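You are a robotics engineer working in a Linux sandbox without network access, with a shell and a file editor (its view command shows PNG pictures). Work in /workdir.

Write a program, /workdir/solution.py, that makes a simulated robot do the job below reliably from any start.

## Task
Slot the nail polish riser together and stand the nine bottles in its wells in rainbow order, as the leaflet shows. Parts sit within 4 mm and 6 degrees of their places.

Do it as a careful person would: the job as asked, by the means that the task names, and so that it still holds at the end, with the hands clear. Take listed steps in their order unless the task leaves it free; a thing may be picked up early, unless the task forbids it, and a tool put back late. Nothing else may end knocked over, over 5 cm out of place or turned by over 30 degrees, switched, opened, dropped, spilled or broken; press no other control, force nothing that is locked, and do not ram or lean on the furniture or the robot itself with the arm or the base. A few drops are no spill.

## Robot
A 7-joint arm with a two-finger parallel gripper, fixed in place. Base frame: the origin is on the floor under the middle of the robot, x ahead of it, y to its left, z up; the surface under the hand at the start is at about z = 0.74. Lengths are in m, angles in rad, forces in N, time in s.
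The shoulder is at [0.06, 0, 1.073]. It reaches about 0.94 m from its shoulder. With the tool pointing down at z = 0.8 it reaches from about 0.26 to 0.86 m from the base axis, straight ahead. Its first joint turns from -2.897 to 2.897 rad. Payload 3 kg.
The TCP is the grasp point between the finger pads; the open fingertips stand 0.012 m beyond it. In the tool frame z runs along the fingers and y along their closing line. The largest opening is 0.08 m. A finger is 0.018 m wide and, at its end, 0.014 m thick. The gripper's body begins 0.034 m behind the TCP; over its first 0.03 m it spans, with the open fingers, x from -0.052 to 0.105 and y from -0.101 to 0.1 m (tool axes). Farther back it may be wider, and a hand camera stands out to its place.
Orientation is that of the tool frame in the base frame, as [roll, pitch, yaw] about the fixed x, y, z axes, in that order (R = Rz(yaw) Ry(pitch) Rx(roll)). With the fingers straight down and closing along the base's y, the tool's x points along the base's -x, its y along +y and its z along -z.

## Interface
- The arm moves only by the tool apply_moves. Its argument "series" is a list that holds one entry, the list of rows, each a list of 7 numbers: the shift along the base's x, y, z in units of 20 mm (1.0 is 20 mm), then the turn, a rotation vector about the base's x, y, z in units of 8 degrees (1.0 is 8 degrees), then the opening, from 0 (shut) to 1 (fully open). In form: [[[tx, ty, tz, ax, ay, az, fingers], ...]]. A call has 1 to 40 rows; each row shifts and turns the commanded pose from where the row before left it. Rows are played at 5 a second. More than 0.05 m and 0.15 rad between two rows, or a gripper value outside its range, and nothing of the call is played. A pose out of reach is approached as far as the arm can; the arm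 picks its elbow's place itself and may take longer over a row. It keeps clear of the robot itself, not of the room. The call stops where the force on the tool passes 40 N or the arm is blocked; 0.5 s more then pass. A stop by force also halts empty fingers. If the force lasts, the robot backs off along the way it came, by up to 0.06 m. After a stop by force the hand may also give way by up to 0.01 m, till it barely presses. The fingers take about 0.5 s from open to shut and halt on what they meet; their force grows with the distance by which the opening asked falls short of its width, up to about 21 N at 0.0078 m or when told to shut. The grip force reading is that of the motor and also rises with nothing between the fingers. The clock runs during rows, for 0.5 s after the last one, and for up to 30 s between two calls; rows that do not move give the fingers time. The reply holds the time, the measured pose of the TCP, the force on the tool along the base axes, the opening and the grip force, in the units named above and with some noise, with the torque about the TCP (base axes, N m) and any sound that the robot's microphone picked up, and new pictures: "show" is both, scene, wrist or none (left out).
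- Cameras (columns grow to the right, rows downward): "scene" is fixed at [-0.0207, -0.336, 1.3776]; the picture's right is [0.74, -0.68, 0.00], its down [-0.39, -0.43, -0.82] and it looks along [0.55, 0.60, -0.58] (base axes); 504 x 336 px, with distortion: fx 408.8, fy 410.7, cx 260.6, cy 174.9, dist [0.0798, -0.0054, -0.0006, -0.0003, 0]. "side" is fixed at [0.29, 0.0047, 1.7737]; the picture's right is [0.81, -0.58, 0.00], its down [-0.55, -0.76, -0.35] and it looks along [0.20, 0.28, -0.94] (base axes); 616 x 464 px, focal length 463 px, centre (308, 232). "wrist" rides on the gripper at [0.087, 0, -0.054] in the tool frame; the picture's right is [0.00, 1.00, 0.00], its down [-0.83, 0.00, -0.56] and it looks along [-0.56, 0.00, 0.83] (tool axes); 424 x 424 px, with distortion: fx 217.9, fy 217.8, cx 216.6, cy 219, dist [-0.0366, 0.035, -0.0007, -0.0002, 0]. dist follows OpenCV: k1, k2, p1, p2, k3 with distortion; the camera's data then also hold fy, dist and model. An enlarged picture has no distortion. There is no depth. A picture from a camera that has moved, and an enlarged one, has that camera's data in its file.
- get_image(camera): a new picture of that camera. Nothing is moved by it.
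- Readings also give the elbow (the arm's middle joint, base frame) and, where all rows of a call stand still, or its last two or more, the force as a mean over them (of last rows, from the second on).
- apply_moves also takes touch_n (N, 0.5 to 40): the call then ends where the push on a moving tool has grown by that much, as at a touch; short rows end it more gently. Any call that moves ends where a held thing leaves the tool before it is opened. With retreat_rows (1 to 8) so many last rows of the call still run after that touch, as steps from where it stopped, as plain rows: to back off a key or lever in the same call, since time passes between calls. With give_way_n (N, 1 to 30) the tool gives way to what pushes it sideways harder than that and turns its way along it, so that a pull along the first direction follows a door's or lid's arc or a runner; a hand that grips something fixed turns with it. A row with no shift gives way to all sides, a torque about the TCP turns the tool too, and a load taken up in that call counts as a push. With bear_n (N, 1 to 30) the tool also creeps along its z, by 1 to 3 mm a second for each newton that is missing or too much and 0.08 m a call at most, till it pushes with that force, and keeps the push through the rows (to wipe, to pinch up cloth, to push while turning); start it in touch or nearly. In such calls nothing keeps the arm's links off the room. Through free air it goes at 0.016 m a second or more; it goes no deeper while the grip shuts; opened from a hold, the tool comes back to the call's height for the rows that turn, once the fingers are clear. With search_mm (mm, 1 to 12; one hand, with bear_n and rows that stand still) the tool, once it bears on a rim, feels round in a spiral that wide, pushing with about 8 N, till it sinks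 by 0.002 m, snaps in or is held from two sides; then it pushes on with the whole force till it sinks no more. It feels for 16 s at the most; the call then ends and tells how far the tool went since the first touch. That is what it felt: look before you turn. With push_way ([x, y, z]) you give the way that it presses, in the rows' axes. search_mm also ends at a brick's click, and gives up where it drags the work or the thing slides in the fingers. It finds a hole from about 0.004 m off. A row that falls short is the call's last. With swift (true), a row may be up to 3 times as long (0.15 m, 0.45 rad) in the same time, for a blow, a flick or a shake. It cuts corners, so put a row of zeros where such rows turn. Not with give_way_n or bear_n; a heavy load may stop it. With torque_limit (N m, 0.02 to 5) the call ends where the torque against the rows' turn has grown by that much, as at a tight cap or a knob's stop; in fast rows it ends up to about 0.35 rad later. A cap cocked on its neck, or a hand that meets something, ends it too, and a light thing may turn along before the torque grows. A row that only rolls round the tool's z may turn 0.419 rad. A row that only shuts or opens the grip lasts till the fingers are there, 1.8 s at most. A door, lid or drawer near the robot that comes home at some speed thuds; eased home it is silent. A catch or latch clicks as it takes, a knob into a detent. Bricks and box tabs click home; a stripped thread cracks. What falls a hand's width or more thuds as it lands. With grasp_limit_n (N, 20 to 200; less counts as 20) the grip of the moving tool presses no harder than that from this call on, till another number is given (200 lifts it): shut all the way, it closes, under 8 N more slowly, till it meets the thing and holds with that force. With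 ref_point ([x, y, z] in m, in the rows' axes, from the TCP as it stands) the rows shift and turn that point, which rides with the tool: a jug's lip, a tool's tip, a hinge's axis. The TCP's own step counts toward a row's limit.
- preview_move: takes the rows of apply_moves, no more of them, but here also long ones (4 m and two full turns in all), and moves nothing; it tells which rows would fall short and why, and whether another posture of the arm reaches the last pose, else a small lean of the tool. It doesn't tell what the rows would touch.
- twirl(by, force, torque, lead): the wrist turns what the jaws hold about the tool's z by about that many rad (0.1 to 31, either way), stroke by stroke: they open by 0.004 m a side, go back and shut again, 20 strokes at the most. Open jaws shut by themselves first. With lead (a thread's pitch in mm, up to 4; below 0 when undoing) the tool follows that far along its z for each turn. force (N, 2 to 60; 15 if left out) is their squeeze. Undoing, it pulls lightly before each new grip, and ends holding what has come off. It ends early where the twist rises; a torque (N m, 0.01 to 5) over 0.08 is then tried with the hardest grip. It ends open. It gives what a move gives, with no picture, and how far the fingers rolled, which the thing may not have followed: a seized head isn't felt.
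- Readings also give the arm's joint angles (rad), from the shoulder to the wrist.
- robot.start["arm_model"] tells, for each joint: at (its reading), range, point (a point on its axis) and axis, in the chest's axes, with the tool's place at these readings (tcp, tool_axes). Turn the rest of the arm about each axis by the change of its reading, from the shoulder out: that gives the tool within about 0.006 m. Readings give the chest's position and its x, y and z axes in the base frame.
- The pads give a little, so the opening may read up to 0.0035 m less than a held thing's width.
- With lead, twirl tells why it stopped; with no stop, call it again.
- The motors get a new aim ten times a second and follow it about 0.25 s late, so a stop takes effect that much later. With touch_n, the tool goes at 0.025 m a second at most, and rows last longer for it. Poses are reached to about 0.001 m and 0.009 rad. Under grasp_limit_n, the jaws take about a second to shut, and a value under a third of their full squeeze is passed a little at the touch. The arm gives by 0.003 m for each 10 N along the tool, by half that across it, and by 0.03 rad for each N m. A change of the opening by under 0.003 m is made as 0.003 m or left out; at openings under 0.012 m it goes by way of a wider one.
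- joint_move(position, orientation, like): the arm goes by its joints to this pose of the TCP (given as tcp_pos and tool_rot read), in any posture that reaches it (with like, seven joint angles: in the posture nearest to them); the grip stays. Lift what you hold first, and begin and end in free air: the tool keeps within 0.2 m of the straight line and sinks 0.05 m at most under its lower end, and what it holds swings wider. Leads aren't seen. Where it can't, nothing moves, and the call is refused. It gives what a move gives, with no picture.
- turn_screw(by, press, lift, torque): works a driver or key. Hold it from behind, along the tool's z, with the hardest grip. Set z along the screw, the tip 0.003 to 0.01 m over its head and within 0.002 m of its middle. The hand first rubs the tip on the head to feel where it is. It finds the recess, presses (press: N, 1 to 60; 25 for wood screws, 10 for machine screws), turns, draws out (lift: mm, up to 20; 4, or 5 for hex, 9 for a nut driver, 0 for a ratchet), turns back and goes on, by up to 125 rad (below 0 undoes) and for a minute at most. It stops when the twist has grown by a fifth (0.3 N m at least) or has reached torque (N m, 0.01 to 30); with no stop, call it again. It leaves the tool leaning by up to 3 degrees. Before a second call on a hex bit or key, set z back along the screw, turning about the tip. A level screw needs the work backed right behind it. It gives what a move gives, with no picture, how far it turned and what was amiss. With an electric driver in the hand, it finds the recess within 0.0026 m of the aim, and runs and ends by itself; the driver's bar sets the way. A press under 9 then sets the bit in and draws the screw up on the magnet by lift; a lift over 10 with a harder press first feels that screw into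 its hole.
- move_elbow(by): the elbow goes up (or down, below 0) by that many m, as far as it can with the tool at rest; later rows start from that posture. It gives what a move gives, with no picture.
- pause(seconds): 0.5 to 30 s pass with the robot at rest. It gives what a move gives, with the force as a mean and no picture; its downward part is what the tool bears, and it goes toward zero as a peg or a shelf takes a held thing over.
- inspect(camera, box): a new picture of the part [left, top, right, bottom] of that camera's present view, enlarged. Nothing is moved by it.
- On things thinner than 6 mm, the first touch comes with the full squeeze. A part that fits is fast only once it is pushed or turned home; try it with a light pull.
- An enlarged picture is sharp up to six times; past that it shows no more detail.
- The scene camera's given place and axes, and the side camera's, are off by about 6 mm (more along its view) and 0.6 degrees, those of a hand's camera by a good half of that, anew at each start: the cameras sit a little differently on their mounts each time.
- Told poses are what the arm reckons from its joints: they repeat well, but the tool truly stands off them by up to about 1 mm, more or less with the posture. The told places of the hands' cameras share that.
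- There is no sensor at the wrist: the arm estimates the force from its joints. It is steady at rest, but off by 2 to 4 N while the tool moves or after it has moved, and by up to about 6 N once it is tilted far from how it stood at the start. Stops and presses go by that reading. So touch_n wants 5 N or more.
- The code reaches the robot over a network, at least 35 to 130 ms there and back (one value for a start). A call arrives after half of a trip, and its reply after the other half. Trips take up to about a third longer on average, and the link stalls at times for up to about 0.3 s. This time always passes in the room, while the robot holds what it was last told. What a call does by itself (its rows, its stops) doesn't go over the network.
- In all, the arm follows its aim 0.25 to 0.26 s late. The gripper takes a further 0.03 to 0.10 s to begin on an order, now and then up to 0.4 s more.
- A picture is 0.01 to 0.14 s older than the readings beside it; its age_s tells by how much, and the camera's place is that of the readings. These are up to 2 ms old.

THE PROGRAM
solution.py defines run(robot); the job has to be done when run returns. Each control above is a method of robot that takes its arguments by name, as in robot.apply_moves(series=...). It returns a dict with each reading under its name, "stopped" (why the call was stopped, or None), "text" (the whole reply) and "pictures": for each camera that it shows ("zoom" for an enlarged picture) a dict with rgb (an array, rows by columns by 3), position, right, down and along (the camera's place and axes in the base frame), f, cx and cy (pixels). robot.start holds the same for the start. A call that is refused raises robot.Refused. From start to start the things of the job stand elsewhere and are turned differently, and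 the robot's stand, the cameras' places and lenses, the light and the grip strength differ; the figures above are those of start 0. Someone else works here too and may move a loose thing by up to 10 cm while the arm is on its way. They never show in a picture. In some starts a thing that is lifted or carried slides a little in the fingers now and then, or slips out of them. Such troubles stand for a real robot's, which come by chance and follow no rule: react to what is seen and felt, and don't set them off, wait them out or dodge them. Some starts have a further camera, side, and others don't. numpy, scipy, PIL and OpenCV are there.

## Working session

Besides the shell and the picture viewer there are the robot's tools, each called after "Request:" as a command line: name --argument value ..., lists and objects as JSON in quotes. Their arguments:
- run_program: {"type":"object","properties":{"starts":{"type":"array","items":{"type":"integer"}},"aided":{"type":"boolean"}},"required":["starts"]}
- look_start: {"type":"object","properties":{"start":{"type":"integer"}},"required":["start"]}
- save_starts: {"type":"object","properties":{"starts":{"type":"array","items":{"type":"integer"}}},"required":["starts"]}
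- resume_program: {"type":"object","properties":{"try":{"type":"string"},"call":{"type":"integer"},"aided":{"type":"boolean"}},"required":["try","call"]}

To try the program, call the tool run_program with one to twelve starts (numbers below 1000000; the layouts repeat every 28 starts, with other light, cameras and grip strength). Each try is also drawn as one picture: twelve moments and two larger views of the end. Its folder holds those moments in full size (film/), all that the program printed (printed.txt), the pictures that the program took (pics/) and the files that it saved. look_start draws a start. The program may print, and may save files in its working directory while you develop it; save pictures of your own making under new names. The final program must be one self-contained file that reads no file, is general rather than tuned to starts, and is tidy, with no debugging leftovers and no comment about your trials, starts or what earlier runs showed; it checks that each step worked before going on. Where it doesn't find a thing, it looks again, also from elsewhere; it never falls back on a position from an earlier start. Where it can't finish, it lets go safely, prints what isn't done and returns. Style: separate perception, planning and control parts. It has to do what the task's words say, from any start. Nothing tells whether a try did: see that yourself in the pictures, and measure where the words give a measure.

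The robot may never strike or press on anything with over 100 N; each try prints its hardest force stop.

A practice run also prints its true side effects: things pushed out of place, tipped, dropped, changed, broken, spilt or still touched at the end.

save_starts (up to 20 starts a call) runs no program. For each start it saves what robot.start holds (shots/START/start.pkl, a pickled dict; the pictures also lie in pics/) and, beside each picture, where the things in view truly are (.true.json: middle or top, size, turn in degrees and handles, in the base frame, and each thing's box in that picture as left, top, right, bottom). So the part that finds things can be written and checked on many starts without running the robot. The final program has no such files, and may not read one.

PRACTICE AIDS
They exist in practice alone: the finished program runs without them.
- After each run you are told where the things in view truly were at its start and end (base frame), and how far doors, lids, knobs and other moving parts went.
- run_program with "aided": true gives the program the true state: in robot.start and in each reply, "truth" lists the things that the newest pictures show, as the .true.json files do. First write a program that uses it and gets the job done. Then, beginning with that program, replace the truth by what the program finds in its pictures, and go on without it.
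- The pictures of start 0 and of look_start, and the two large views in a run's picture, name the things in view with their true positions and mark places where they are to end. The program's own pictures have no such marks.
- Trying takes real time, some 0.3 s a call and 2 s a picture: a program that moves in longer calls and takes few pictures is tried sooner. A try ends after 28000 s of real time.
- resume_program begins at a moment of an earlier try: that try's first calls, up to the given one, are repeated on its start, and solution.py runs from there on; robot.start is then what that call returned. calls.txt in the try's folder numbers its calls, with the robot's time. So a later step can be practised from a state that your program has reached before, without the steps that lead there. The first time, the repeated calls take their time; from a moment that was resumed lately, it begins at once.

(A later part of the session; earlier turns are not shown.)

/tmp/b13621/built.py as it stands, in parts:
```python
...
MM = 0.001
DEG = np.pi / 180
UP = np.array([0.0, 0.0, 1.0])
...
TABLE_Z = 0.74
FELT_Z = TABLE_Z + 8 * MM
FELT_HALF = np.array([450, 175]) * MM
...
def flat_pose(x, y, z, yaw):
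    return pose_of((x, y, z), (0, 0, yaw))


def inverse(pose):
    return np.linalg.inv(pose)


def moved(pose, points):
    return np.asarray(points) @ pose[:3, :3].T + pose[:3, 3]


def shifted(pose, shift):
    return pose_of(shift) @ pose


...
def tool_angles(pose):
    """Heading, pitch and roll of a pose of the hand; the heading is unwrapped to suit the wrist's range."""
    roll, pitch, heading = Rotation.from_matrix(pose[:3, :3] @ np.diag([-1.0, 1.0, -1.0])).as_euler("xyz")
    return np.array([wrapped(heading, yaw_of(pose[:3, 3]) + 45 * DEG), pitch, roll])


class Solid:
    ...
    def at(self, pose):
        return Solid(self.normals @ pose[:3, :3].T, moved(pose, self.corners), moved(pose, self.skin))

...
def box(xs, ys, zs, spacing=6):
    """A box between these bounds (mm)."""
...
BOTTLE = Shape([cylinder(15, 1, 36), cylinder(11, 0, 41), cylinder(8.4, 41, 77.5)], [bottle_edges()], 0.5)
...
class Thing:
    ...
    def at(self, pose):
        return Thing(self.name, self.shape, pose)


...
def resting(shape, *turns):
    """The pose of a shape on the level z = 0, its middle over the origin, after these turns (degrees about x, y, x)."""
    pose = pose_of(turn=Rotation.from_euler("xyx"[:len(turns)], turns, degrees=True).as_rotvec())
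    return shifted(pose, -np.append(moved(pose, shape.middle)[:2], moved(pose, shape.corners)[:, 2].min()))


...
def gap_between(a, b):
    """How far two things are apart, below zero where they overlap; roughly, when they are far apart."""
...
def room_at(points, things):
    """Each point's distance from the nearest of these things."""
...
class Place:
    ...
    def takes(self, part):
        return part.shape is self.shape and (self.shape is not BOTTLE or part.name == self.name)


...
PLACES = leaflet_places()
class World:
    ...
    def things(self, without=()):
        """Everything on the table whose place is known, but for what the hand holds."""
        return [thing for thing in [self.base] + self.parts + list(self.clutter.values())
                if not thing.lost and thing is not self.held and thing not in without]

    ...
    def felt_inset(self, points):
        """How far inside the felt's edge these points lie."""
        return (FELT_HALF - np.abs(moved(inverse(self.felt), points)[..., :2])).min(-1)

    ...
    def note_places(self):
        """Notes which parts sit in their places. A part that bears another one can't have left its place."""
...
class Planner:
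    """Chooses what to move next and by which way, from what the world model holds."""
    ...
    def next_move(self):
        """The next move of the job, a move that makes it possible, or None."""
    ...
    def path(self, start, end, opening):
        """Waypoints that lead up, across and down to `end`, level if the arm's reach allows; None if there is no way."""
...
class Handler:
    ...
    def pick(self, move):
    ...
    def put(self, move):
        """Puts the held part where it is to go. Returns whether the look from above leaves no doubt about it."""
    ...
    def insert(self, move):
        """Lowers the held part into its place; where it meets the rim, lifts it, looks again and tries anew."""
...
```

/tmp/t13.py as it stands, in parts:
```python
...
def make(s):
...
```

```bash
cd /workdir; cat src/10_geometry.py; cat /tmp/t81.py
```

```text
"""Slots the nail polish riser together and stands the bottles in it in rainbow order.

The file has five parts: geometry (poses and shapes), perception (pictures to poses),
planning (reach, clearance, grips, free places), control (the arm) and the job itself.
Lengths are in metres, angles in radians, and poses are 4 x 4 matrices in the base frame.
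"""
import itertools
from contextlib import suppress
from dataclasses import dataclass, field
from functools import lru_cache

import cv2
import numpy as np
from scipy.ndimage import gaussian_filter1d
from scipy.optimize import least_squares, linear_sum_assignment
from scipy.spatial.transform import Rotation

# ======================================================================================
# Geometry
# ======================================================================================

MM = 0.001
DEG = np.pi / 180
UP = np.array([0.0, 0.0, 1.0])

OPEN = 80 * MM                      # the fingers' largest opening
TABLE_Z = 0.74
FELT_Z = TABLE_Z + 8 * MM
FELT_HALF = np.array([450, 175]) * MM
TABLE_X, TABLE_Y = (-0.7, 0.5), (-0.4, 0.19)    # the open table top, from the felt's middle
BOARD = 16 * MM                     # thickness of the base and of a shelf
SLOT_X = 105 * MM                   # slots and mortises lie this far from the middle
SLOT_DEPTH = 10 * MM
WELL_DEPTH = 10 * MM
WELL_X = np.array([-60, 0, 60]) * MM
STEP_Y = np.array([-50, 0, 50]) * MM
TREAD_Z = np.array([24, 54, 84]) * MM
TAB_HEIGHT = 16 * MM
BOTTLE_HEIGHT = 78 * MM
BOTTLE_RADIUS = 15 * MM
HOLDER_FLOOR = 5 * MM

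# The leaflet's rows from the top step down, each from left to right as seen from the front.
RAINBOW = (("red", "orange", "yellow"), ("green", "teal", "blue"), ("purple", "pink", "black"))
COLOURS = sum(RAINBOW, ())


def pose_of(position=(0, 0, 0), turn=(0, 0, 0)):
    """The pose with this position and this rotation vector."""
    pose = np.eye(4)
    pose[:3, :3] = Rotation.from_rotvec(turn).as_matrix()
    pose[:3, 3] = position
    return pose


def frame_of(position, x, y, z):
    """The pose with this position and, as nearly as can be, these axes."""
    u, _, vt = np.linalg.svd(np.column_stack([x, y, z]))
    pose = pose_of(position)
    pose[:3, :3] = u @ vt
    return pose


def flat_pose(x, y, z, yaw):
    return pose_of((x, y, z), (0, 0, yaw))


def inverse(pose):
    return np.linalg.inv(pose)


def moved(pose, points):
    return np.asarray(points) @ pose[:3, :3].T + pose[:3, 3]


def shifted(pose, shift):
    return pose_of(shift) @ pose


def turn_of(rotation):
    return Rotation.from_matrix(rotation[:3, :3]).as_rotvec()


def yaw_of(vector):
    return np.arctan2(vector[1], vector[0])


def tilt_of(pose):
    return np.arccos(np.clip(pose[2, 2], -1, 1))


def wrapped(angle, middle=0.0):
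    return (angle - middle + np.pi) % (2 * np.pi) - np.pi + middle


def unit(vectors):
    vectors = np.asarray(vectors, float)
    return vectors / np.maximum(np.linalg.norm(vectors, axis=-1, keepdims=True), 1e-12)


def distance(a, b):
    """How far apart the origins of two poses are."""
    return np.linalg.norm(a[:3, 3] - b[:3, 3])


def axis_pose(foot, axis):
    """A pose at `foot` whose z runs along `axis`."""
    hinge = np.cross(UP, axis)
    return pose_of(foot, unit(hinge) * np.arctan2(np.linalg.norm(hinge), axis[2]))


def stood_along(pose, axis):
    """The pose, turned about its origin by the least angle that lays its z along `axis`."""
    return pose @ axis_pose((0, 0, 0), axis @ pose[:3, :3])


def tool_pose(position, heading, pitch=0.0, roll=0.0):
    """A pose of the hand, fingers down. Its camera looks toward `heading`; `pitch` leans it that way."""
    pose = pose_of(position)
    pose[:3, :3] = Rotation.from_euler("xyz", [roll, pitch, heading]).as_matrix() @ np.diag([-1.0, 1.0, -1.0])
    return pose


def tool_angles(pose):
    """Heading, pitch and roll of a pose of the hand; the heading is unwrapped to suit the wrist's range."""
    roll, pitch, heading = Rotation.from_matrix(pose[:3, :3] @ np.diag([-1.0, 1.0, -1.0])).as_euler("xyz")
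    return np.array([wrapped(heading, yaw_of(pose[:3, 3]) + 45 * DEG), pitch, roll])


class Solid:
    """A convex body given by its faces, with its corners and with points spread over its skin."""

    def __init__(self, normals, corners, skin):
        self.normals, self.corners, self.skin = normals, corners, skin
        self.offsets = (corners @ normals.T).max(0)

    def at(self, pose):
        return Solid(self.normals @ pose[:3, :3].T, moved(pose, self.corners), moved(pose, self.skin))

    def gap(self, points):
        """Each point's distance from the body (a little less near corners), negative inside it."""
        return (points @ self.normals.T - self.offsets).max(-1)

    def blocks(self, eye, points, margin):
        """Which lines of sight from `eye` to `points` cross the body grown by `margin`."""
        room = self.offsets + margin - self.normals @ eye
        rate = (points - eye) @ self.normals.T
        reach = room / np.where(np.abs(rate) < 1e-12, 1e-12, rate)
        enter = np.where(rate < -1e-12, reach, 0.0).max(1)
        leave = np.where(rate >= -1e-12, reach, 1.0).min(1)
        return np.maximum(enter, 0.0) < np.minimum(leave, 1.0)


def box(xs, ys, zs, spacing=6):
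    """A box between these bounds (mm)."""
    ticks = [np.linspace(a, b, int(np.ceil(abs(b - a) / spacing)) + 1) for a, b in (xs, ys, zs)]
    grid = np.stack(np.meshgrid(*ticks, indexing="ij"), -1)
    on_skin = np.ones(grid.shape[:3], bool)
    on_skin[1:-1, 1:-1, 1:-1] = False
    corners = np.array(list(itertools.product(xs, ys, zs))) * MM
    return Solid(np.vstack([np.eye(3), -np.eye(3)]), corners, grid[on_skin] * MM)


def spokes(count):
    angles = np.arange(count) * 2 * np.pi / count
    return np.column_stack([np.cos(angles), np.sin(angles), np.zeros(count)])


def cylinder(radius, bottom, top):
    """An upright cylinder (mm)."""
    heights = np.linspace(bottom, top, int((top - bottom) / 6) + 2)
    rings = [(spokes(16) * radius + UP * z) * MM for z in heights]
    skin = np.vstack(rings + [[UP * bottom * MM, UP * top * MM]])
    return Solid(np.vstack([spokes(16), UP, -UP]), np.vstack([rings[0], rings[-1]]), skin)


# An edge sample is a row of: point, tangent, the normals of the two faces that meet there, and two flags.
POINT, TANGENT, FACE, FLANK, CREASE, BRIGHT = slice(0, 3), slice(3, 6), slice(6, 9), slice(9, 12), 12, 13


def edge_samples(points, tangents, face, flank, crease=True, bright=False):
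    """`crease`: the edge shows also where both faces are seen. `bright`: the face is lighter than the flank."""
    rows = np.zeros((len(points), 14))
    rows[:, POINT] = np.asarray(points) * MM
    rows[:, TANGENT], rows[:, FACE], rows[:, FLANK] = unit(tangents), unit(face), unit(flank)
    rows[:, CREASE], rows[:, BRIGHT] = crease, bright
    return rows


def line_edge(a, b, face, flank, spacing, **flags):
    a, b = np.array(a, float), np.array(b, float)
    length = np.linalg.norm(b - a)
    inset = min(2.0, 0.25 * length) / length
    steps = np.linspace(inset, 1 - inset, max(3, int(length / spacing)))
    return edge_samples(a + np.outer(steps, b - a), b - a, face, flank, **flags)


def rectangle_edges(x, half_x, half_y, z, spacing, hole=False):
    """The rim of a level rectangle (mm), or of a rectangular hole, which is dark inside."""
    corners = [(x + i * half_x, j * half_y, z) for i, j in ((-1, -1), (1, -1), (1, 1), (-1, 1))]
    rows = []
    for a, b in zip(corners, corners[1:] + corners[:1]):
        outward = np.cross(np.subtract(b, a), UP)
        rows.append(line_edge(a, b, UP, -outward if hole else outward, spacing, bright=hole))
    return np.vstack(rows)


def ring_edges(x, radius, z, face, flank, count, **flags):
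    """A level circle (mm); `face` and `flank` are normals given as (outward, upward)."""
    out = spokes(count)
    return edge_samples(out * radius + (x, 0, z), np.cross(UP, out),
                        out * face[0] + UP * face[1], out * flank[0] + UP * flank[1], **flags)


def panel_edges():
    """The stepped outline on both faces and across them, with the chamfered top of each tab."""
    outline, rows = [(75, 0), (-75, 0)], []
    for y, z in zip(STEP_Y / MM, TREAD_Z / MM):
        outline += [(y - 25, z), (y - 8, z), (y - 8, z + 14), (y + 8, z + 14), (y + 8, z), (y + 25, z)]
        corners = np.array([(-1, -1), (1, -1), (1, 1), (-1, 1), (-1, -1)])
        shoulder, top = ([(*(corner * half + (0, y)), z + height) for corner in corners]
                         for half, height in (((4, 8), 14), ((3, 6), 16)))
        for i, across in enumerate((True, False, True, False)):
            side = unit(np.cross(np.subtract(top[i + 1], top[i]), UP))
            chamfer = np.cross(np.subtract(top[i + 1], top[i]), np.subtract(top[i], shoulder[i]))
            rows += [line_edge(*ring[i:i + 2], face, flank, 1.5 if across else 5, crease=across)
                     for ring, face, flank in ((top, UP, chamfer), (shoulder, chamfer, side))]
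    outline = np.array([(0, y, z) for y, z in outline], float)
    across = np.array([4.0, 0, 0])
    normals = unit(np.cross(across, np.roll(outline, -1, 0) - outline))
    shoulders = np.arange(4, len(outline), 6)
    for i, (a, b) in enumerate(zip(outline, np.roll(outline, -1, 0))):
        if i not in shoulders:
            rows += [line_edge(a + s * across, b + s * across, normals[i], s * across, 5) for s in (-1, 1)]
            if i - 1 not in shoulders:
                rows.append(line_edge(a - across, a + across, normals[i], normals[i - 1], 1.5))
    return np.vstack(rows)


def bottle_edges():
    profile = np.array([(0, 0), (14, 0), (15, 0.8), (14.9, 35.4), (13.8, 38.3), (10.5, 41.5), (7, 43),
                        (7, 43.9), (9.2, 43.9), (8.5, 77.3), (0, 77.6)])
    steps = np.diff(profile, axis=0)
    normals = np.column_stack([steps[:, 1], -steps[:, 0]])
    rows = [ring_edges(0, *profile[i], normals[i], normals[i - 1], 40, crease=False) for i in (1, 2, 3, 4, 5, 9)]
    rows.append(ring_edges(0, *profile[8], normals[8], normals[7], 28))
    rows.append(ring_edges(0, 6.7, 77.9, (0, 1), (-0.1, 1), 28, bright=True))
    facets = spokes(96)
    for i in (2, 8):
        for before, out, after in zip(facets[0::2], facets[1::2], np.roll(facets, -2, 0)[0::2]):
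            a, b = (out * r + UP * z for r, z in profile[i:i + 2])
            sides = [side * normals[i, 0] + UP * normals[i, 1] for side in (before, after)]
            rows.append(line_edge(a, b, *sides, 3, crease=False))
    return np.vstack(rows)


def moved_edges(pose, edges):
    rows = np.vstack(edges)
    rows[:, POINT] = moved(pose, rows[:, POINT])
    for direction in (TANGENT, FACE, FLANK):
        rows[:, direction] = rows[:, direction] @ pose[:3, :3].T
    return rows


class Shape:
    """A kind of thing: solids for clearance and sight lines, edges for fitting, and the `match` a true fit has.

    The edges of its `underside` lie in shadow and count only when it has turned over.
    """

    def __init__(self, solids, edges=(), match=0.7, underside=()):
        self.solids, self.match = solids, match
        self.edges, self.all_edges = (np.vstack([np.zeros((0, 14)), *rows]) for rows in (edges, (*edges, *underside)))
        self.corners = np.vstack([solid.corners for solid in solids])
        self.skin = np.vstack([solid.skin for solid in solids])
        self.middle = (self.corners.min(0) + self.corners.max(0)) / 2
        self.radius = np.linalg.norm(self.corners - self.middle, axis=1).max()


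# Every part's origin is the middle of its underside. A panel's steps rise toward its +y.
BASE = Shape([box((-125, 125), (-87, 87), (0, 16))],
             [rectangle_edges(0, 125, 87, 16, 7)]
             + [rectangle_edges(x, 4.5, 75.6, 16, 6, hole=True) for x in (-105, 105)])
SHELF_FACE = [rectangle_edges(0, 120, 23, 16, 6)] + [rectangle_edges(x, 4.75, 8.75, 16, 3, hole=True) for x in (-105, 105)]
SHELF = Shape([box((-120, 120), (-23, 23), (0, 16))],
              SHELF_FACE + [ring_edges(x, 16.05, 16, (0, 1), (-1, 0), 28, bright=True) for x in WELL_X / MM],
              underside=[moved_edges(pose_of(UP * BOARD, (np.pi, 0, 0)), SHELF_FACE)]
              + [line_edge((x, y, 0), (x, y, 16), (x, 0, 0), (0, y, 0), 4) for x in (-120, 120) for y in (-23, 23)])
PANEL = Shape([box((-4, 4), (y - 25, y + 25), (0, z)) for y, z in zip(STEP_Y / MM, TREAD_Z / MM)]
              + [box((-4, 4), (y - 8, y + 8), (z, z + 15)) for y, z in zip(STEP_Y / MM, TREAD_Z / MM)],
              [panel_edges()], 0.55)
BOTTLE = Shape([cylinder(15, 1, 36), cylinder(11, 0, 41), cylinder(8.4, 41, 77.5)], [bottle_edges()], 0.5)
CAP, CAP_DOT = cylinder(9, 45, 78), cylinder(6.5, 77, 78)
BODY_POINTS = np.vstack([spokes(6) * 10 + UP * z for z in (9, 20, 31)]) * MM
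CAP_POINTS = np.vstack([spokes(4) * 4 + UP * z for z in (51, 60, 69)]) * MM
HOLDER = Shape([box((-40, 40), (-50, 50), (0, 16))], [rectangle_edges(0, 40, 50, 16, 5)])
FELT = Shape([box((-450, 450), (-175, 175), (0, 8), 100)], [rectangle_edges(0, 450, 175, 8, 15)])


@lru_cache(maxsize=None)
def hand_solids(opening_mm):
    """The fingers at this opening, then the hand's body, its camera and the wrist, in the tool frame."""
    inner = opening_mm / 2
    fingers = [box(xs, sorted((side * inner, side * (inner + thickness))), zs, 50)
               for side in (-1, 1)
               for xs, thickness, zs in (((-9, 9), 14.5, (-8, 12)), ((-10, 10), 21, (-19, -8)),
                                         ((-11, 11), 28, (-36, -19)))]
    return fingers + [box((-22, 22), (-101, 101), (-55, -34), 50), box((-33, 33), (-104, 104), (-135, -55), 50),
                      box((-53, -22), (-30, 30), (-135, -44), 50), box((66, 106), (-20, 20), (-80, -34), 50),
                      box((22, 90), (-12, 12), (-135, -55), 50), box((-62, 62), (-62, 62), (-290, -135), 50)]


@dataclass(eq=False)
class Thing:
    """A part or an obstacle, and where it is believed to be; while it is `lost`, where it last was."""
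    name: str
    shape: Shape
    pose: np.ndarray
    lost: bool = False

    @property
    def middle(self):
        return moved(self.pose, self.shape.middle)

    def at(self, pose):
        return Thing(self.name, self.shape, pose)


def open_edges(thing, others):
    """The thing's edges, but for the rims of holes that other things fill."""
    edges = thing.shape.edges if tilt_of(thing.pose) < 50 * DEG else thing.shape.all_edges
    near = [other for other in others if other is not thing and
            np.linalg.norm(other.middle - thing.middle) < other.shape.radius + thing.shape.radius]
    keep = edges[:, BRIGHT] == 0
    keep[~keep] = room_at(moved(thing.pose, edges[~keep, POINT]), near) > 3 * MM
    return edges[keep]


def joined(name, things):
    """The things as one rigid thing, in the frame of the first."""
    solids, edges = [], []
    for thing in things:
        pose = inverse(things[0].pose) @ thing.pose
        solids += [solid.at(pose) for solid in thing.shape.solids]
        edges.append(moved_edges(pose, [open_edges(thing, things)]))
    return Thing(name, Shape(solids, edges, 0.58), things[0].pose)


def resting(shape, *turns):
    """The pose of a shape on the level z = 0, its middle over the origin, after these turns (degrees about x, y, x)."""
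    pose = pose_of(turn=Rotation.from_euler("xyx"[:len(turns)], turns, degrees=True).as_rotvec())
    return shifted(pose, -np.append(moved(pose, shape.middle)[:2], moved(pose, shape.corners)[:, 2].min()))


def twins(shape):
    """The turns about its own z that leave a shape as it was (a selection, for a bottle)."""
    count = {BOTTLE: 24, PANEL: 1}.get(shape, 2)
    return [flat_pose(0, 0, 0, 2 * np.pi * i / count) for i in range(count)]


def aligned(shape, pose, like):
    """Of the poses that put a shape in the same place as `pose` does, the one nearest to `like`."""
    if shape is BOTTLE:
        return frame_of(pose[:3, 3], *stood_along(like, pose[:3, 2])[:3, :3].T)
    return max((pose @ twin for twin in twins(shape)), key=lambda twin: twin[:3, 0] @ like[:3, 0])


def mismatch(shape, a, b):
    """How far the shape's middle lies apart at two poses, and by what angle it is turned."""
    a = aligned(shape, a, b)
    return np.linalg.norm(moved(a, shape.middle) - moved(b, shape.middle)), np.linalg.norm(turn_of(inverse(a) @ b))


def lowest_of(thing):
    return moved(thing.pose, thing.shape.corners)[:, 2].min()


def gap_between(a, b):
    """How far two things are apart, below zero where they overlap; roughly, when they are far apart."""
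    gap = np.linalg.norm(a.middle - b.middle) - a.shape.radius - b.shape.radius
    if gap > 30 * MM:
        return gap
    return min(solid.gap(moved(inverse(one.pose) @ other.pose, other.shape.skin)).min()
               for one, other in ((a, b), (b, a)) for solid in one.shape.solids)


def room_at(points, things):
    """Each point's distance from the nearest of these things."""
    room = np.full(np.shape(points)[:-1], np.inf)
    for thing in things:
        local = moved(inverse(thing.pose), points)
        for solid in thing.shape.solids:
            room = np.minimum(room, solid.gap(local))
    return room
import sys; sys.path.insert(0,'/workdir/dev')
from tr import *
start=pickle.load(open('/workdir/shots/207/start.pkl','rb'))
tcp=pose_of(start['tcp_pos'],Rotation.from_euler('xyz',start['tool_rot']).as_rotvec()); eye=inverse(tcp)@camera_pose(start['pictures']['wrist'])
fs=sorted(glob.glob('/workdir/runs/044_start207/pics/*_zoom.json'))
np.set_printoptions(precision=4)
for k in list(range(70,93)):
    tool=camera_pose(json.load(open(fs[k])))@inverse(eye)
    low=shifted(tool,-UP*HOVER*(k not in (90,92)))
    zs=[moved(low,s.corners)[:,2].min() for s in hand_solids(34)]
    print(k,tool[:3,3],(tool_angles(tool)/DEG).round(1),'lowest tip %.4f cam %.4f body %.4f'%(min(zs[:6]),zs[9],min(zs[6:9])), 'cam at',moved(low,hand_solids(34)[9].corners).mean(0))
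T=trace('044_start207'); l=T['log'][-1]; print(l['world']['felt'], l['mount'])
for n,p,lost in l['world']['things']: print(n,p[:3,3])
```

```bash
cd /workdir; cat dev/tr.py; cat dev/replay.py; ls runs/044_start207; cat runs/044_start207/printed.txt | cut -c1-200; python /tmp/t81.py | cut -c1-220; sed -n 150,260p runs/044_start207/calls.txt | cut -c1-200
```

```text
from lib import *
import json
def trace(run):
    d=glob.glob('/workdir/runs/%s'%run)[0]; T=pickle.load(open(d+'/trace.pkl','rb')); T['dir']=d
    T['by']={l['n']:l for l in T['log']}
    for l,f in zip(T['log'],sorted(glob.glob(d+'/pics/*_zoom.png'),key=lambda f:int(f.split('/')[-1].split('_')[0]))): l['file']=f[:-4]
    return T
def world_of(sn):
    W=World(sn['felt'])
    for t,(n,p,lost) in zip([W.base]+W.parts,sn['things']): t.pose,t.lost=frame_of(p[:3,3],*p[:3,:3].T),lost
    for k,(p,lo,hi) in sn['clutter'].items():
        W.clutter[k]=Thing(k,HOLDER if k=='holder' else Shape([box(*zip(lo/MM,hi/MM),12)]),p)
    W.held=next((t for t in W.parts if t.name==sn['held']),None); W.hold=sn['hold']
    W.by={t.name:t for t in [W.base]+W.parts}
    if 'seated' in sn: W.seated={p:W.by[sn['seated'][p.name]] for p in PLACES if p.name in sn['seated']}
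    else: W.note_places()
    return W
def pic(T,n,kind='zoom'):
    f=T['by'][n]['file']; p=json.load(open(f+'.json')); p['rgb']=cv2.imread(f+'.png')[...,::-1].copy(); return p
def view(T,n,W=None,cam=None):
    l=T['by'][n]; W=W or world_of(l['world']); last=T['log'][-1]
    v=View(pic(T,n),cam or Camera(last['mount'],last['grey']),l['tool'],l['width'],W.load(l['tool'])); v.truth=l['truth']; v.n=n
    return v,W
"""Replays a final-build try from its saved pictures: python dev/replay.py RUN START [n pictures]"""
import sys,glob,json,pickle,os
import numpy as np, cv2
from scipy.spatial.transform import Rotation
run,start=sys.argv[1],sys.argv[2]; limit=int(sys.argv[3]) if len(sys.argv)>3 else 999
src=open(f'/workdir/runs/{run}/solution.py').read()+open('/workdir/dev/trace.py').read()
G={'__name__':'sol'}
import types; mod=types.ModuleType('sol'); sys.modules['sol']=mod; G=mod.__dict__
exec(compile(src,'sol','exec'),G)
pics=sorted(glob.glob(f'/workdir/runs/{run}/pics/*_zoom.png'),key=lambda f:int(f.split('/')[-1].split('_')[0]))
calls=[l.split() for l in open(f'/workdir/runs/{run}/calls.txt')]
class Robot:
    class Refused(Exception): pass
    start=pickle.load(open(f'/workdir/shots/{start}/start.pkl','rb'))
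    n=0; k=0
    def pic(s):
        f=pics[s.k]; p=json.load(open(f[:-4]+'.json')); p['rgb']=cv2.imread(f)[...,::-1].copy(); return p
    def job(s):
        f=sys._getframe()
        while not isinstance(f.f_locals.get('self'),G['Job']): f=f.f_back
        return f.f_locals['self']
    def check(s,name):
        if s.k>=min(limit,len(pics)) or calls[s.n][3]!=name: raise RuntimeError('replay ends at call %d picture %d'%(s.n+1,s.k))
        s.n+=1; return float(calls[s.n-1][1])
    def apply_moves(s,series,**kw):
        t=s.check('apply_moves'); J=s.job(); A=J.arm
        pose=G['camera_pose'](s.pic())@G['inverse'](A.eye) if calls[s.n][3]=='inspect' else A.aim
        w=A.opening if A.opening>0 else J.move.grip.width
        stop='touch' if kw.get('touch_n') in (6,7,14) else None
        if calls[s.n][3]=='pause': stop,w='slipped',0.0
        Q=lambda:{'joint angles':[0,0,2.0*(s.n+1<len(calls) and calls[s.n+1][3]=='joint_move' and calls[s.n][3]=='apply_moves' or s.n+2<len(calls) and calls[s.n+2][3]=='joint_move' and calls[s.n][3]=='inspect'),0,0,0,0]}
        s.last=dict(tcp_pos=pose[:3,3],tool_rot=Rotation.from_matrix(pose[:3,:3]).as_euler('xyz'),width=w,stopped=None,clock=t,**Q())
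        if os.environ.get('V'): print(s.n,len(series[0]),'rows ->',A.aim[:3,3].round(3),(G['tool_angles'](A.aim)/G['DEG']).round(),'bearing %.0f'%np.degrees(np.arctan2(A.aim[1,3],A.aim[0,3])),'spare',J.planner.reach.solve([A.aim])[0].round(2),flush=True)
        return dict(tcp_pos=pose[:3,3],tool_rot=Rotation.from_matrix(pose[:3,:3]).as_euler('xyz'),width=w,stopped=stop,clock=t,**Q())
    def pause(s,**kw):
        s.check('pause'); return s.last
    def joint_move(s,**kw):
        s.check('joint_move'); return dict(s.last,**{'joint angles':[0]*7})
    def inspect(s,**kw):
        t=s.check('inspect'); p=s.pic(); s.k+=1
        return dict(pictures=dict(zoom=p),clock=t)
os.chdir(f'/workdir/runs/{run}')
G['run'](Robot())
calls.txt
film
film.png
pics
printed.txt
solution.py
trace.pkl
trace.txt
Setback: stopped in row 4: the held thing left the tool; the commanded pose is now the measured one
Setback: stopped in row 12: the force on the tool changed by as much as was asked; the commanded pose now lies on the row's line, as far along as the tool got
Setback: stopped in row 11: the force on the tool changed by as much as was asked; the commanded pose now lies on the row's line, as far along as the tool got
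Setback: stopped in row 11: the force on the tool changed by as much as was asked; the commanded pose now lies on the row's line, as far along as the tool got
Setback: stopped in row 11: the force on the tool changed by as much as was asked; the commanded pose now lies on the row's line, as far along as the tool got
Setback: stopped in row 11: the force on the tool changed by as much as was asked; the commanded pose now lies on the row's line, as far along as the tool got
Setback: stopped in row 12: the force on the tool changed by as much as was asked; the commanded pose now lies on the row's line, as far along as the tool got
Setback: stopped in row 11: the force on the tool changed by as much as was asked; the commanded pose now lies on the row's line, as far along as the tool got
Setback: stopped in row 11: the force on the tool changed by as much as was asked; the commanded pose now lies on the row's line, as far along as the tool got
Setback: stopped in row 11: the force on the tool changed by as much as was asked; the commanded pose now lies on the row's line, as far along as the tool got
Setback: stopped in row 11: the force on the tool changed by as much as was asked; the commanded pose now lies on the row's line, as far along as the tool got
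Setback: stopped in row 11: the force on the tool changed by as much as was asked; the commanded pose now lies on the row's line, as far along as the tool got
Setback: stopped in row 12: the force on the tool changed by as much as was asked; the commanded pose now lies on the row's line, as far along as the tool got
Setback: stopped in row 11: the force on the tool changed by as much as was asked; the commanded pose now lies on the row's line, as far along as the tool got
Setback: stopped in row 11: the force on the tool changed by as much as was asked; the commanded pose now lies on the row's line, as far along as the tool got
Setback: stopped in row 12: the force on the tool changed by as much as was asked; the commanded pose now lies on the row's line, as far along as the tool got
Setback: stopped in row 11: the force on the tool changed by as much as was asked; the commanded pose now lies on the row's line, as far along as the tool got
Setback: stopped in row 11: the force on the tool changed by as much as was asked; the commanded pose now lies on the row's line, as far along as the tool got
Setback: stopped in row 11: the force on the tool changed by as much as was asked; the commanded pose now lies on the row's line, as far along as the tool got
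Setback: stopped in row 10: the force on the tool changed by as much as was asked; the commanded pose now lies on the row's line, as far along as the tool got
The riser is built and the nine bottles stand in rainbow order.
70 [0.4112 0.3546 0.8463] [ 29.  -22.3  16.1] lowest tip 0.7441 cam 0.7513 body 0.7623 cam at [0.3312 0.2921 0.7844]
71 [0.4117 0.3541 0.8465] [ 28.6 -22.7  16.4] lowest tip 0.7442 cam 0.7505 body 0.7618 cam at [0.3313 0.2918 0.7838]
72 [0.4119 0.3551 0.846 ] [ 28.6 -22.7  16.4] lowest tip 0.7437 cam 0.7500 body 0.7613 cam at [0.3315 0.2928 0.7833]
73 [0.4116 0.3552 0.8461] [ 28.8 -23.   16. ] lowest tip 0.7439 cam 0.7496 body 0.7619 cam at [0.331  0.2929 0.7828]
74 [0.4119 0.3554 0.8458] [ 28.8 -23.   16. ] lowest tip 0.7436 cam 0.7493 body 0.7616 cam at [0.3313 0.2931 0.7825]
75 [0.4118 0.3557 0.8462] [ 28.8 -23.   16. ] lowest tip 0.7441 cam 0.7498 body 0.7621 cam at [0.3312 0.2934 0.783 ]
76 [0.4116 0.355  0.8452] [ 28.7 -23.4  16.3] lowest tip 0.7429 cam 0.7478 body 0.7603 cam at [0.331  0.2926 0.7812]
77 [0.4118 0.3556 0.8455] [ 28.7 -23.4  16.3] lowest tip 0.7432 cam 0.7481 body 0.7606 cam at [0.3312 0.2932 0.7815]
78 [0.4114 0.3551 0.846 ] [ 28.7 -23.4  16.3] lowest tip 0.7437 cam 0.7486 body 0.7611 cam at [0.3308 0.2927 0.782 ]
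79 [0.4116 0.3558 0.8458] [ 28.7 -23.4  16.3] lowest tip 0.7435 cam 0.7484 body 0.7609 cam at [0.331  0.2934 0.7818]
80 [0.4111 0.3552 0.8459] [ 28.7 -23.4  16.3] lowest tip 0.7436 cam 0.7485 body 0.7610 cam at [0.3305 0.2928 0.7819]
81 [0.4118 0.3556 0.8458] [ 28.7 -23.4  16.3] lowest tip 0.7435 cam 0.7484 body 0.7609 cam at [0.3312 0.2932 0.7818]
82 [0.4117 0.3559 0.8456] [ 28.7 -23.4  16.3] lowest tip 0.7433 cam 0.7482 body 0.7607 cam at [0.3311 0.2935 0.7816]
83 [0.4117 0.3553 0.8458] [ 28.7 -23.4  16.3] lowest tip 0.7435 cam 0.7484 body 0.7609 cam at [0.3311 0.2929 0.7818]
84 [0.4124 0.3557 0.8462] [ 28.7 -23.4  16.3] lowest tip 0.7439 cam 0.7488 body 0.7613 cam at [0.3318 0.2933 0.7822]
85 [0.4119 0.3555 0.8461] [ 28.7 -23.4  16.3] lowest tip 0.7438 cam 0.7487 body 0.7612 cam at [0.3313 0.2931 0.7821]
86 [0.4119 0.3552 0.846 ] [ 28.7 -23.4  16.3] lowest tip 0.7437 cam 0.7486 body 0.7612 cam at [0.3313 0.2928 0.782 ]
87 [0.4115 0.356  0.8455] [ 28.7 -23.4  16.3] lowest tip 0.7432 cam 0.7481 body 0.7606 cam at [0.3309 0.2936 0.7815]
88 [0.4118 0.3559 0.8452] [ 28.7 -23.4  16.3] lowest tip 0.7429 cam 0.7478 body 0.7603 cam at [0.3312 0.2935 0.7812]
89 [0.4114 0.3556 0.8455] [ 28.7 -23.4  16.3] lowest tip 0.7432 cam 0.7481 body 0.7606 cam at [0.3308 0.2932 0.7815]
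90 [0.4115 0.3557 0.7702] [ 28.7 -23.5  15.9] lowest tip 0.7481 cam 0.7528 body 0.7659 cam at [0.3307 0.2936 0.7861]
91 [0.361  0.7116 0.9881] [-32.2  66.4   0.9] lowest tip 0.8949 cam 0.9821 body 0.8770 cam at [0.3755 0.7014 1.0098]
92 [0.3592 0.7113 0.9299] [-32.2  66.3   0.9] lowest tip 0.9167 cam 1.0039 body 0.8988 cam at [0.3737 0.7011 1.0316]
[[ 0.7089  0.7053  0.      0.3703]
 [-0.7053  0.7089  0.      0.6382]
 [ 0.      0.      1.      0.74  ]
 [ 0.      0.      0.      1.    ]] [[ 1.      0.0045  0.0045 -0.0033]
 [-0.0045  1.      0.0015 -0.0009]
 [-0.0045 -0.0015  1.      0.0017]
 [ 0.      0.      0.      1.    ]]
base [0.342  0.6388 0.7473]
panel 1 [0.2637 0.5687 0.7529]
panel 2 [0.5916 0.2825 0.7522]
shelf 1 [0.1178 0.7841 0.7475]
shelf 2 [0.0732 0.7211 0.7472]
shelf 3 [0.2174 0.8572 0.7478]
red [0.5678 0.4019 0.7482]
orange [0.3209 0.2497 0.7394]
yellow [0.4745 0.414  0.7484]
green [0.3137 0.3534 0.74  ]
teal [0.4676 0.4939 0.7475]
blue [0.5022 0.3602 0.7479]
purple [0.4035 0.4879 0.7476]
pink [0.3458 0.4456 0.7474]
black [0.39   0.3969 0.7476]
150 332.6 s inspect
151 335.7 s apply_moves
152 335.9 s inspect
153 340.6 s apply_moves
154 340.8 s inspect
155 342.4 s apply_moves
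156 343.6 s apply_moves
157 347.7 s apply_moves
158 347.8 s inspect
159 351.5 s apply_moves
160 351.7 s inspect
161 352.9 s apply_moves
162 355.2 s apply_moves
163 355.3 s inspect
164 357.4 s apply_moves
165 359.0 s apply_moves
166 359.1 s inspect
167 392.0 s apply_moves
168 392.1 s inspect
169 397.1 s apply_moves
170 397.2 s inspect
171 398.8 s apply_moves
172 400.0 s apply_moves
173 404.5 s apply_moves
174 404.7 s inspect
175 408.5 s apply_moves
176 408.6 s inspect
177 411.1 s apply_moves
178 412.3 s apply_moves
179 413.9 s apply_moves
180 414.1 s inspect
181 419.3 s apply_moves
182 419.4 s inspect
183 424.3 s apply_moves
184 428.4 s apply_moves
185 432.3 s apply_moves
186 435.4 s joint_move
187 439.1 s apply_moves
188 439.2 s inspect
189 444.1 s apply_moves
190 448.2 s apply_moves
191 449.9 s apply_moves
192 450.1 s inspect
193 454.9 s apply_moves
194 459.0 s apply_moves
195 460.8 s apply_moves
196 460.9 s inspect
197 465.8 s apply_moves
198 469.9 s apply_moves
199 471.6 s apply_moves
200 471.8 s inspect
201 476.6 s apply_moves
202 480.7 s apply_moves
203 482.4 s apply_moves
204 482.6 s inspect
205 487.5 s apply_moves
206 491.5 s apply_moves
207 493.3 s apply_moves
208 493.4 s inspect
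209 498.4 s apply_moves
210 502.5 s apply_moves
211 504.2 s apply_moves
212 504.4 s inspect
213 509.2 s apply_moves
214 513.2 s apply_moves
215 514.9 s apply_moves
216 515.1 s inspect
217 520.0 s apply_moves
218 524.0 s apply_moves
219 525.7 s apply_moves
220 525.8 s inspect
221 530.7 s apply_moves
222 534.7 s apply_moves
223 536.5 s apply_moves
224 536.6 s inspect
225 541.3 s apply_moves
226 545.4 s apply_moves
227 547.1 s apply_moves
228 547.3 s inspect
229 552.1 s apply_moves
230 556.2 s apply_moves
231 557.9 s apply_moves
232 558.1 s inspect
233 562.9 s apply_moves
234 566.9 s apply_moves
235 568.8 s apply_moves
236 568.9 s inspect
237 573.7 s apply_moves
238 577.8 s apply_moves
239 579.6 s apply_moves
240 579.7 s inspect
241 584.3 s apply_moves
242 588.4 s apply_moves
243 590.1 s apply_moves
244 590.3 s inspect
245 595.1 s apply_moves
246 599.2 s apply_moves
247 600.9 s apply_moves
248 601.0 s inspect
249 605.8 s apply_moves
250 609.9 s apply_moves
251 611.6 s apply_moves
252 611.7 s inspect
253 616.5 s apply_moves
254 620.5 s apply_moves
255 622.3 s apply_moves
256 622.4 s inspect
257 627.3 s apply_moves
258 631.3 s apply_moves
259 633.1 s apply_moves
260 633.2 s inspect
```

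```bash
cd /workdir; cat /tmp/t63.py; cat dev/lib.py; cat src/40_reach.py; ls shots | tr '\n' ' '
```

```text
import sys; sys.path.insert(0,'/workdir/dev'); sys.path.insert(0,'/tmp')
from lib import *
from t13 import make
import warnings; warnings.simplefilter('ignore')
seed=int(sys.argv[1])
for s in map(int,sys.argv[2:]):
    W,reach=make(s)
    if W is None: print(s,'no data'); continue
    rng=np.random.default_rng(seed*100+s)
    def shake(p,k=1):
        p.pose=pose_of(p.middle+rng.normal(0,1.5*k,3)*MM)@pose_of(turn=rng.normal(0,1.0*k,3)*DEG)@pose_of(-p.middle)@p.pose
    for p in W.parts: shake(p)
    shake(W.base,.6)
    pl=Planner(reach,W); out=[]; t0=time.time()
    for k in range(24):
        if not pl.open_places(): break
        m=pl.next_move()
        if m is None: out.append('STUCK '+str([p.name for p in pl.open_places()])); pickle.dump([(t.name,t.pose) for t in [W.base]+W.parts],open(f'/tmp/stuck_{seed}_{s}.pkl','wb')); break
        pl.tried.append((m.part.name,m.grip))
        m.part.pose=m.put.part; shake(m.part,.3 if m.place else 1); W.note_places(); a=np.arctan2(m.grip.pose[0,2]+m.grip.pose[1,2],-m.grip.pose[2,2])/DEG
        if m.cost>3 or not m.place: out.append('%s%s %.1f(p%.0f)'%('' if m.place else 'PARK ',m.part.name,m.cost,a))
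    print(s,'%.0fs'%(time.time()-t0),[p.name for p in W.missing()] or '',' '.join(out),flush=True)
import sys,glob,pickle,time,types,os
import numpy as np, cv2
np.set_printoptions(precision=2,suppress=True,linewidth=170)
sys.path.insert(0,'/workdir/dev')
from sheet import sheet
_src=''.join(open(f).read() for f in sorted(glob.glob('/workdir/src/*.py')))
_d="/tmp/b%d"%os.getpid(); os.makedirs(_d,exist_ok=True); open(_d+"/built.py","w").write(_src)
sys.path.insert(0,_d)
import built
from built import *
LOGS={int(p.split('start')[1].split('/')[0]):p for p in sorted(glob.glob('/workdir/runs/0[01][80]_start*/log.pkl'))}
SH={'riser base':BASE,'stepped side panel':PANEL,'riser shelf':SHELF,'polish bottle':BOTTLE,'panel holder':HOLDER,'beige felt board':FELT}
def load(s):
    D=pickle.load(open(LOGS[s],'rb'))
    D['cam']=Camera()
    D['views']=[View(l['pic'],D['cam'],l['tool'],l['width']) for l in D['log']]
    D['things']=truth_things(D['truth'])
    return D
def truth_things(truth):
    out=[]
    for i,t in enumerate(truth):
        sh=SH.get(t['name'])
        if sh is None: continue
        P=flat_pose(*t['centre'],t['yaw']*DEG)@pose_of((0,0,-t['size'][2]/2))
        th=Thing(t['name'].split()[-1]+str(i),sh,P); th.t=t; out.append(th)
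    return out
def draw(view,things,others=(),k=2,held=None,img=None):
    im=cv2.resize(view.rgb,None,fx=k,fy=k,interpolation=cv2.INTER_CUBIC) if img is None else img
    for t in things:
        for o in outlines_of(t,[view],others,held is not None and t.name==held):
            w=o.measure().misses(t.pose,1.0)[1]
            for p,ww in zip(o.pixels,w):
                cv2.circle(im,tuple(np.round(((p+.5)*k-.5)*4).astype(int)),4,(0,255,0) if ww>.5 else (255,0,255),-1,cv2.LINE_AA,2)
    return im
def rel(a,b):
    d=inverse(a)@b; return np.r_[d[:3,3]/MM,turn_of(d)/DEG]
def world(s):
    D=load(s); w=pickle.load(open('/tmp/worlds.pkl','rb'))[s]; D['cam'].mount,D['cam'].grey=w['cam']; D['felt']=w['felt']
    D['known']=[Thing(n,BOTTLE if n in COLOURS else dict(base=BASE,shel=SHELF,pane=PANEL,hold=HOLDER)[n[:4]],p) for n,p in w['things']]
    return D
def full_world(s):
    D=world(s); W=World(D['felt']); reach=Reach(D['start'])
    K={t.name:t for t in D['known']}
    away=flat_pose(0,0,0,yaw_of(K['base'].pose[:3,3])-np.pi/2)
    W.base.pose,W.base.lost=aligned(BASE,K['base'].pose,away),False
    for p in W.parts:
        n=p.name if p.name in K else p.name[:5]+str(int(p.name[-1])-1)
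        p.pose,p.lost=K[n].pose,False
    W.clutter['holder']=K['holder']; W.clutter['cloth']=find_cloth(D['views'][:3],W.felt)
    return D,W,reach


# ======================================================================================
# Planning
# ======================================================================================

class Reach:
    """The arm's kinematics with the elbow up, to tell which poses it reaches with room to spare."""

    def __init__(self, start):
        model = start["arm_model"]
        chest = frame_of(start["chest position"], *start["chest axes"])
        self.at = np.array(model["at"])
        self.points = moved(chest, model["point"])
        self.axes = unit(model["axis"]) @ chest[:3, :3].T
        self.tool = chest @ frame_of(model["tcp"], *model["tool_axes"])
        self.low, self.high = np.array(model["range"]).T
        self.low += (0.2, 0.15, 0.3, 0.55, 0.3, 0.15, 0.08)
        self.high -= (0.2, 0.15, 0.3, 0.08, 0.3, 0.2, 0.08)

    def forward(self, joints):
        """For each row of joint angles: the tool's pose, and every joint's place and axis."""
        chain = np.tile(np.eye(4), (len(joints), 1, 1))
        points, axes = [], []
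        for point, axis, angles in zip(self.points, self.axes, (joints - self.at).T):
            points.append(chain[:, :3, :3] @ point + chain[:, :3, 3])
            axes.append(chain[:, :3, :3] @ axis)
            step = np.tile(np.eye(4), (len(joints), 1, 1))
            step[:, :3, :3] = Rotation.from_rotvec(np.outer(angles, axis)).as_matrix()
            step[:, :3, 3] = point - step[:, :3, :3] @ point
            chain = chain @ step
        return chain @ self.tool, np.stack(points, 1), np.stack(axes, 1)

    @staticmethod
    def posture(pose):
        """The joint angles, roughly, that have the hand at this pose with the elbow up."""
        bearing = yaw_of(pose[:3, 3])
        return [bearing, 0.3, 0, 1.9, 0, 1.1, bearing - tool_angles(pose)[0]]

    def solve(self, poses):
        """For each pose: the least spare joint travel (below zero if out of reach), and the joints' places."""
        poses, joints = np.array(poses), np.array([self.posture(pose) for pose in poses])
        damping = np.diag([3e-4, 3e-4, 6e-3, 3e-4, 6e-4, 3e-4, 3e-4])
        for _ in range(30):
            tools, points, axes = self.forward(joints)
            turns = Rotation.from_matrix(poses[:, :3, :3] @ tools[:, :3, :3].transpose(0, 2, 1)).as_rotvec()
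            errors = np.hstack([poses[:, :3, 3] - tools[:, :3, 3], 0.3 * turns])
            if np.abs(errors).max() < 1 * MM:
                break
            rates = np.concatenate([np.cross(axes, tools[:, None, :3, 3] - points), 0.3 * axes], -1)
            steps = np.linalg.solve(rates @ rates.transpose(0, 2, 1) + damping, rates @ errors[..., None])
            joints += np.clip(steps[..., 0], -0.35, 0.35)
        spare = np.minimum(joints - self.low, self.high - joints).min(1)
        spare = np.minimum(spare, 4 * (np.linalg.norm(points[:, 4, :2], axis=1) - 0.25))    # wrist from the body
        return np.where(np.abs(errors).max(1) < 3 * MM, spare, -1.0), points
0 1 10 11 115 116 119 12 129 13 132 14 15 16 169 17 170 179 18 180 181 182 186 19 191 196 197 199 2 20 203 207 209 21 22 23 24 25 26 27 3 32 36 38 4 41 45 47 5 50 51 52 55 6 60 64 66 69 7 70 73 74 78 8 80 83 9 
```

```bash
cd /workdir; cat /tmp/t13.py | head -40; cat > /tmp/t82.py <<'EOF'
"""lying bottles near the felt's edge: is there a plan, and does it clear the floor?"""
import sys; sys.path.insert(0,'/workdir/dev'); sys.path.insert(0,'/tmp')
from lib import *
from t13 import make
import warnings; warnings.simplefilter('ignore')
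def dense(op):
    inner=op/MM/2
    return np.vstack([box((-9,9),sorted((s*inner,s*(inner+14.5))),(-8,12),2).skin for s in (-1,1)]+[box((66,106),(-20,20),(-80,-34),3).skin])
def floor_room(W,tool,op):
    pts=moved(tool,dense(op)); ins=W.felt_inset(pts)
    return (pts[:,2]-np.where(ins>-3*MM,FELT_Z,TABLE_Z)).min()
seed=int(sys.argv[1]); N=int(sys.argv[2]); tot=dict(n=0,stuck=0,touch=0,moves=0)
for s in map(int,sys.argv[3:]):
    W,reach=make(s)
    if W is None: continue
    rng=np.random.default_rng(seed*100+s)
    orig={p:p.pose for p in W.parts}
    for trial in range(N):
        k=rng.integers(5,14)
        for p in W.parts: p.pose=orig[p]
        W.clutter.pop('holder',None) if False else None
        free=list(W.parts)
        for pl_ in PLACES[:k]:
            p=next(p for p in free if pl_.takes(p)); free.remove(p); p.pose=W.base.pose@pl_.pose
        W.seated={}; 
        for _ in range(3): W.note_places()
        b=next(p for p in free if PLACES[k].takes(p))
        for _ in range(500):
            lx=moved(inverse(W.felt),orig[b][:3,3])[0]+rng.uniform(-.12,.12)
            if trial%2: yaw=rng.choice([0,np.pi])+rng.normal(0,6*DEG); ly=-FELT_HALF[1]-rng.uniform(.014,.03)
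            else: yaw=rng.uniform(0,2*np.pi); ly=-FELT_HALF[1]+rng.uniform(-.05,.05)
            pose=W.felt@flat_pose(lx,ly,0,yaw)@resting(BOTTLE,0,90)
            body=moved(pose,[(0,0,1*MM),(0,0,36*MM)]); ins=W.felt_inset(body)
            if ins.min()>0: pose=shifted(pose,UP*8*MM)
            elif room_at(moved(pose,BOTTLE.skin),W.floor).min()<-.2*MM: continue
            if min(gap_between(b.at(pose),o) for o in W.things(without=[b]))>1*MM and np.linalg.norm(pose[:2,3])>0.33: break
        else: continue
        b.pose=pose; pl=Planner(reach,W); out=[]; tot['n']+=1
        for j in range(8):
            if PLACES[k] in W.seated: break
            m=pl.next_move()
            if m is None: out.append('STUCK'); tot['stuck']+=1; break
            pl.tried.append((m.part.name,m.grip)); r=floor_room(W,m.pick.tool,m.pick.opening)
            if m.part is b or not m.place:
                tot['moves']+=1; tot['touch']+=r<0
                out.append('%s%s c%.1f %s%s'%('' if m.place else 'PARK ','it' if m.part is b else m.part.name,m.cost,(tool_angles(m.pick.tool)/DEG).round().astype(int),' TOUCH %.1f'%(r/MM) if r<0 else ''))
            m.part.pose=m.put.part; W.note_places()
        else: out.append('LOOP'); tot['stuck']+=1
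        if any('STUCK' in o or 'TOUCH' in o or 'LOOP' in o for o in out) or os.environ.get('V'):
            print(s,trial,'k',k,'ly %.0f yaw %.0f z %.3f r %.2f'%((ly+FELT_HALF[1])/MM,yaw/DEG,pose[2,3],np.linalg.norm(pose[:2,3])),' | '.join(out),flush=True)
print(tot)
EOF
(timeout 560 python /tmp/t82.py 1 8 0 1 2 3 4 5 6 7 > /tmp/o82a.txt 2>&1 &) ; timeout 560 python /tmp/t82.py 1 8 8 9 10 11 12 13 14 15 > /tmp/o82b.txt 2>&1; sleep 10; cat /tmp/o82a.txt /tmp/o82b.txt
```

```text
import sys; sys.path.insert(0,'/workdir/dev')
from lib import *
import json
def layout(s):
    seen=[]
    for d in glob.glob('shots/*'):
        if int(d.split('/')[1])%28!=s: continue
        for f in glob.glob(d+'/pics/*.true.json'):
            for t in json.load(open(f))['things']:
                if not any(t['name']==u['name'] and np.linalg.norm(np.subtract(t['centre'],u['centre']))<.01 for u in seen): seen.append(t)
    return seen
def make(s):
    T=truth_things(layout(s)); st=pickle.load(open(f'shots/{s}/start.pkl','rb'))
    P=[t for t in T if t.shape is PANEL]
    if s in LOGS or len(P)<2: 
        if s in LOGS: return full_world(s)[1:]
        return None,None
    ps=[t.pose for t in P]; H=holder_under(ps); felt=H@pose_of((-.385,.083,-.008))
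    W=World(felt); W.clutter['holder']=Thing('holder',HOLDER,H); W.clutter['cloth']=Thing('cloth',Shape([box((-700,-455),(-150,70),(0,70),12)]),felt)
    b=[t for t in T if t.shape is BASE][0]; W.base.pose=aligned(BASE,b.pose,flat_pose(0,0,0,yaw_of(b.pose[:3,3])-np.pi/2)); W.base.lost=False
    rng=np.random.default_rng(s)
    for sh in (PANEL,SHELF,BOTTLE):
        c=[t for t in T if t.shape is sh]; rng.shuffle(c)
        for p,t in zip([p for p in W.parts if p.shape is sh],c):
            p.pose,p.lost=t.pose,False
            if sh is BOTTLE and t.t['tilt']>80: p.pose=pose_of(t.t['centre'])@flat_pose(0,0,0,t.t['yaw']*DEG)@pose_of(turn=(np.pi/2,0,0))@pose_of((0,0,-.039))
    return W,Reach(st)
if __name__=='__main__':
  for s in map(int,sys.argv[1:]):
    W,reach=make(s)
    if W is None: print(s,'no data'); continue
    pl=Planner(reach,W); out=[]; t0=time.time()
    for k in range(24):
        if not pl.open_places(): break
        m=pl.next_move()
        if m is None: out.append('STUCK '+str([p.name for p in pl.open_places()])); break
        m.part.pose=m.put.part; W.note_places(); q=Rotation.from_matrix(m.grip.pose[:3,:3]); a=np.arctan2(m.grip.pose[0,2]+m.grip.pose[1,2],-m.grip.pose[2,2])/DEG
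        if m.cost>2 or not m.place: out.append('%s%s %.1f(p%.0f x%.0f o%.0f %.1f/%.1f)'%('' if m.place else 'PARK ',m.part.name,m.cost,a,m.grip.pose[0,3]/MM,(m.pick.opening-m.grip.width)/MM,m.pick.cost,m.put.cost))
    print(s,'%.0fs'%(time.time()-t0),[p.name for p in W.missing()] or '',' '.join(out),flush=True)
0 1 k 12 ly -29 yaw 184 z 0.755 r 0.47 it c2.8 [94 24  0] TOUCH -4.6
0 3 k 10 ly -22 yaw 176 z 0.755 r 0.46 STUCK
0 5 k 11 ly -28 yaw -0 z 0.755 r 0.48 it c3.3 [-90  32   0] TOUCH -4.9
0 6 k 8 ly -40 yaw 139 z 0.755 r 0.42 it c2.7 [48 40  0] TOUCH -5.0
0 7 k 6 ly -24 yaw 177 z 0.755 r 0.47 STUCK
1 1 k 13 ly -27 yaw 184 z 0.755 r 0.51 it c3.1 [94 24  0] TOUCH -4.6
1 3 k 11 ly -24 yaw 190 z 0.755 r 0.52 it c3.0 [100  32   0] TOUCH -4.9
1 4 k 8 ly -41 yaw 34 z 0.755 r 0.50 STUCK
1 5 k 7 ly -23 yaw 5 z 0.755 r 0.51 STUCK
1 7 k 10 ly -25 yaw 178 z 0.755 r 0.57 STUCK
2 1 k 6 ly -17 yaw 177 z 0.755 r 0.47 STUCK
8 1 k 12 ly -29 yaw 174 z 0.755 r 0.51 STUCK
8 3 k 10 ly -27 yaw 168 z 0.755 r 0.50 STUCK
8 5 k 11 ly -20 yaw -9 z 0.755 r 0.53 STUCK
8 7 k 11 ly -29 yaw 167 z 0.755 r 0.50 STUCK
9 1 k 9 ly -29 yaw -4 z 0.755 r 0.51 it c3.6 [131 -24   0] TOUCH -4.6
9 3 k 13 ly -26 yaw 184 z 0.755 r 0.52 STUCK
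```

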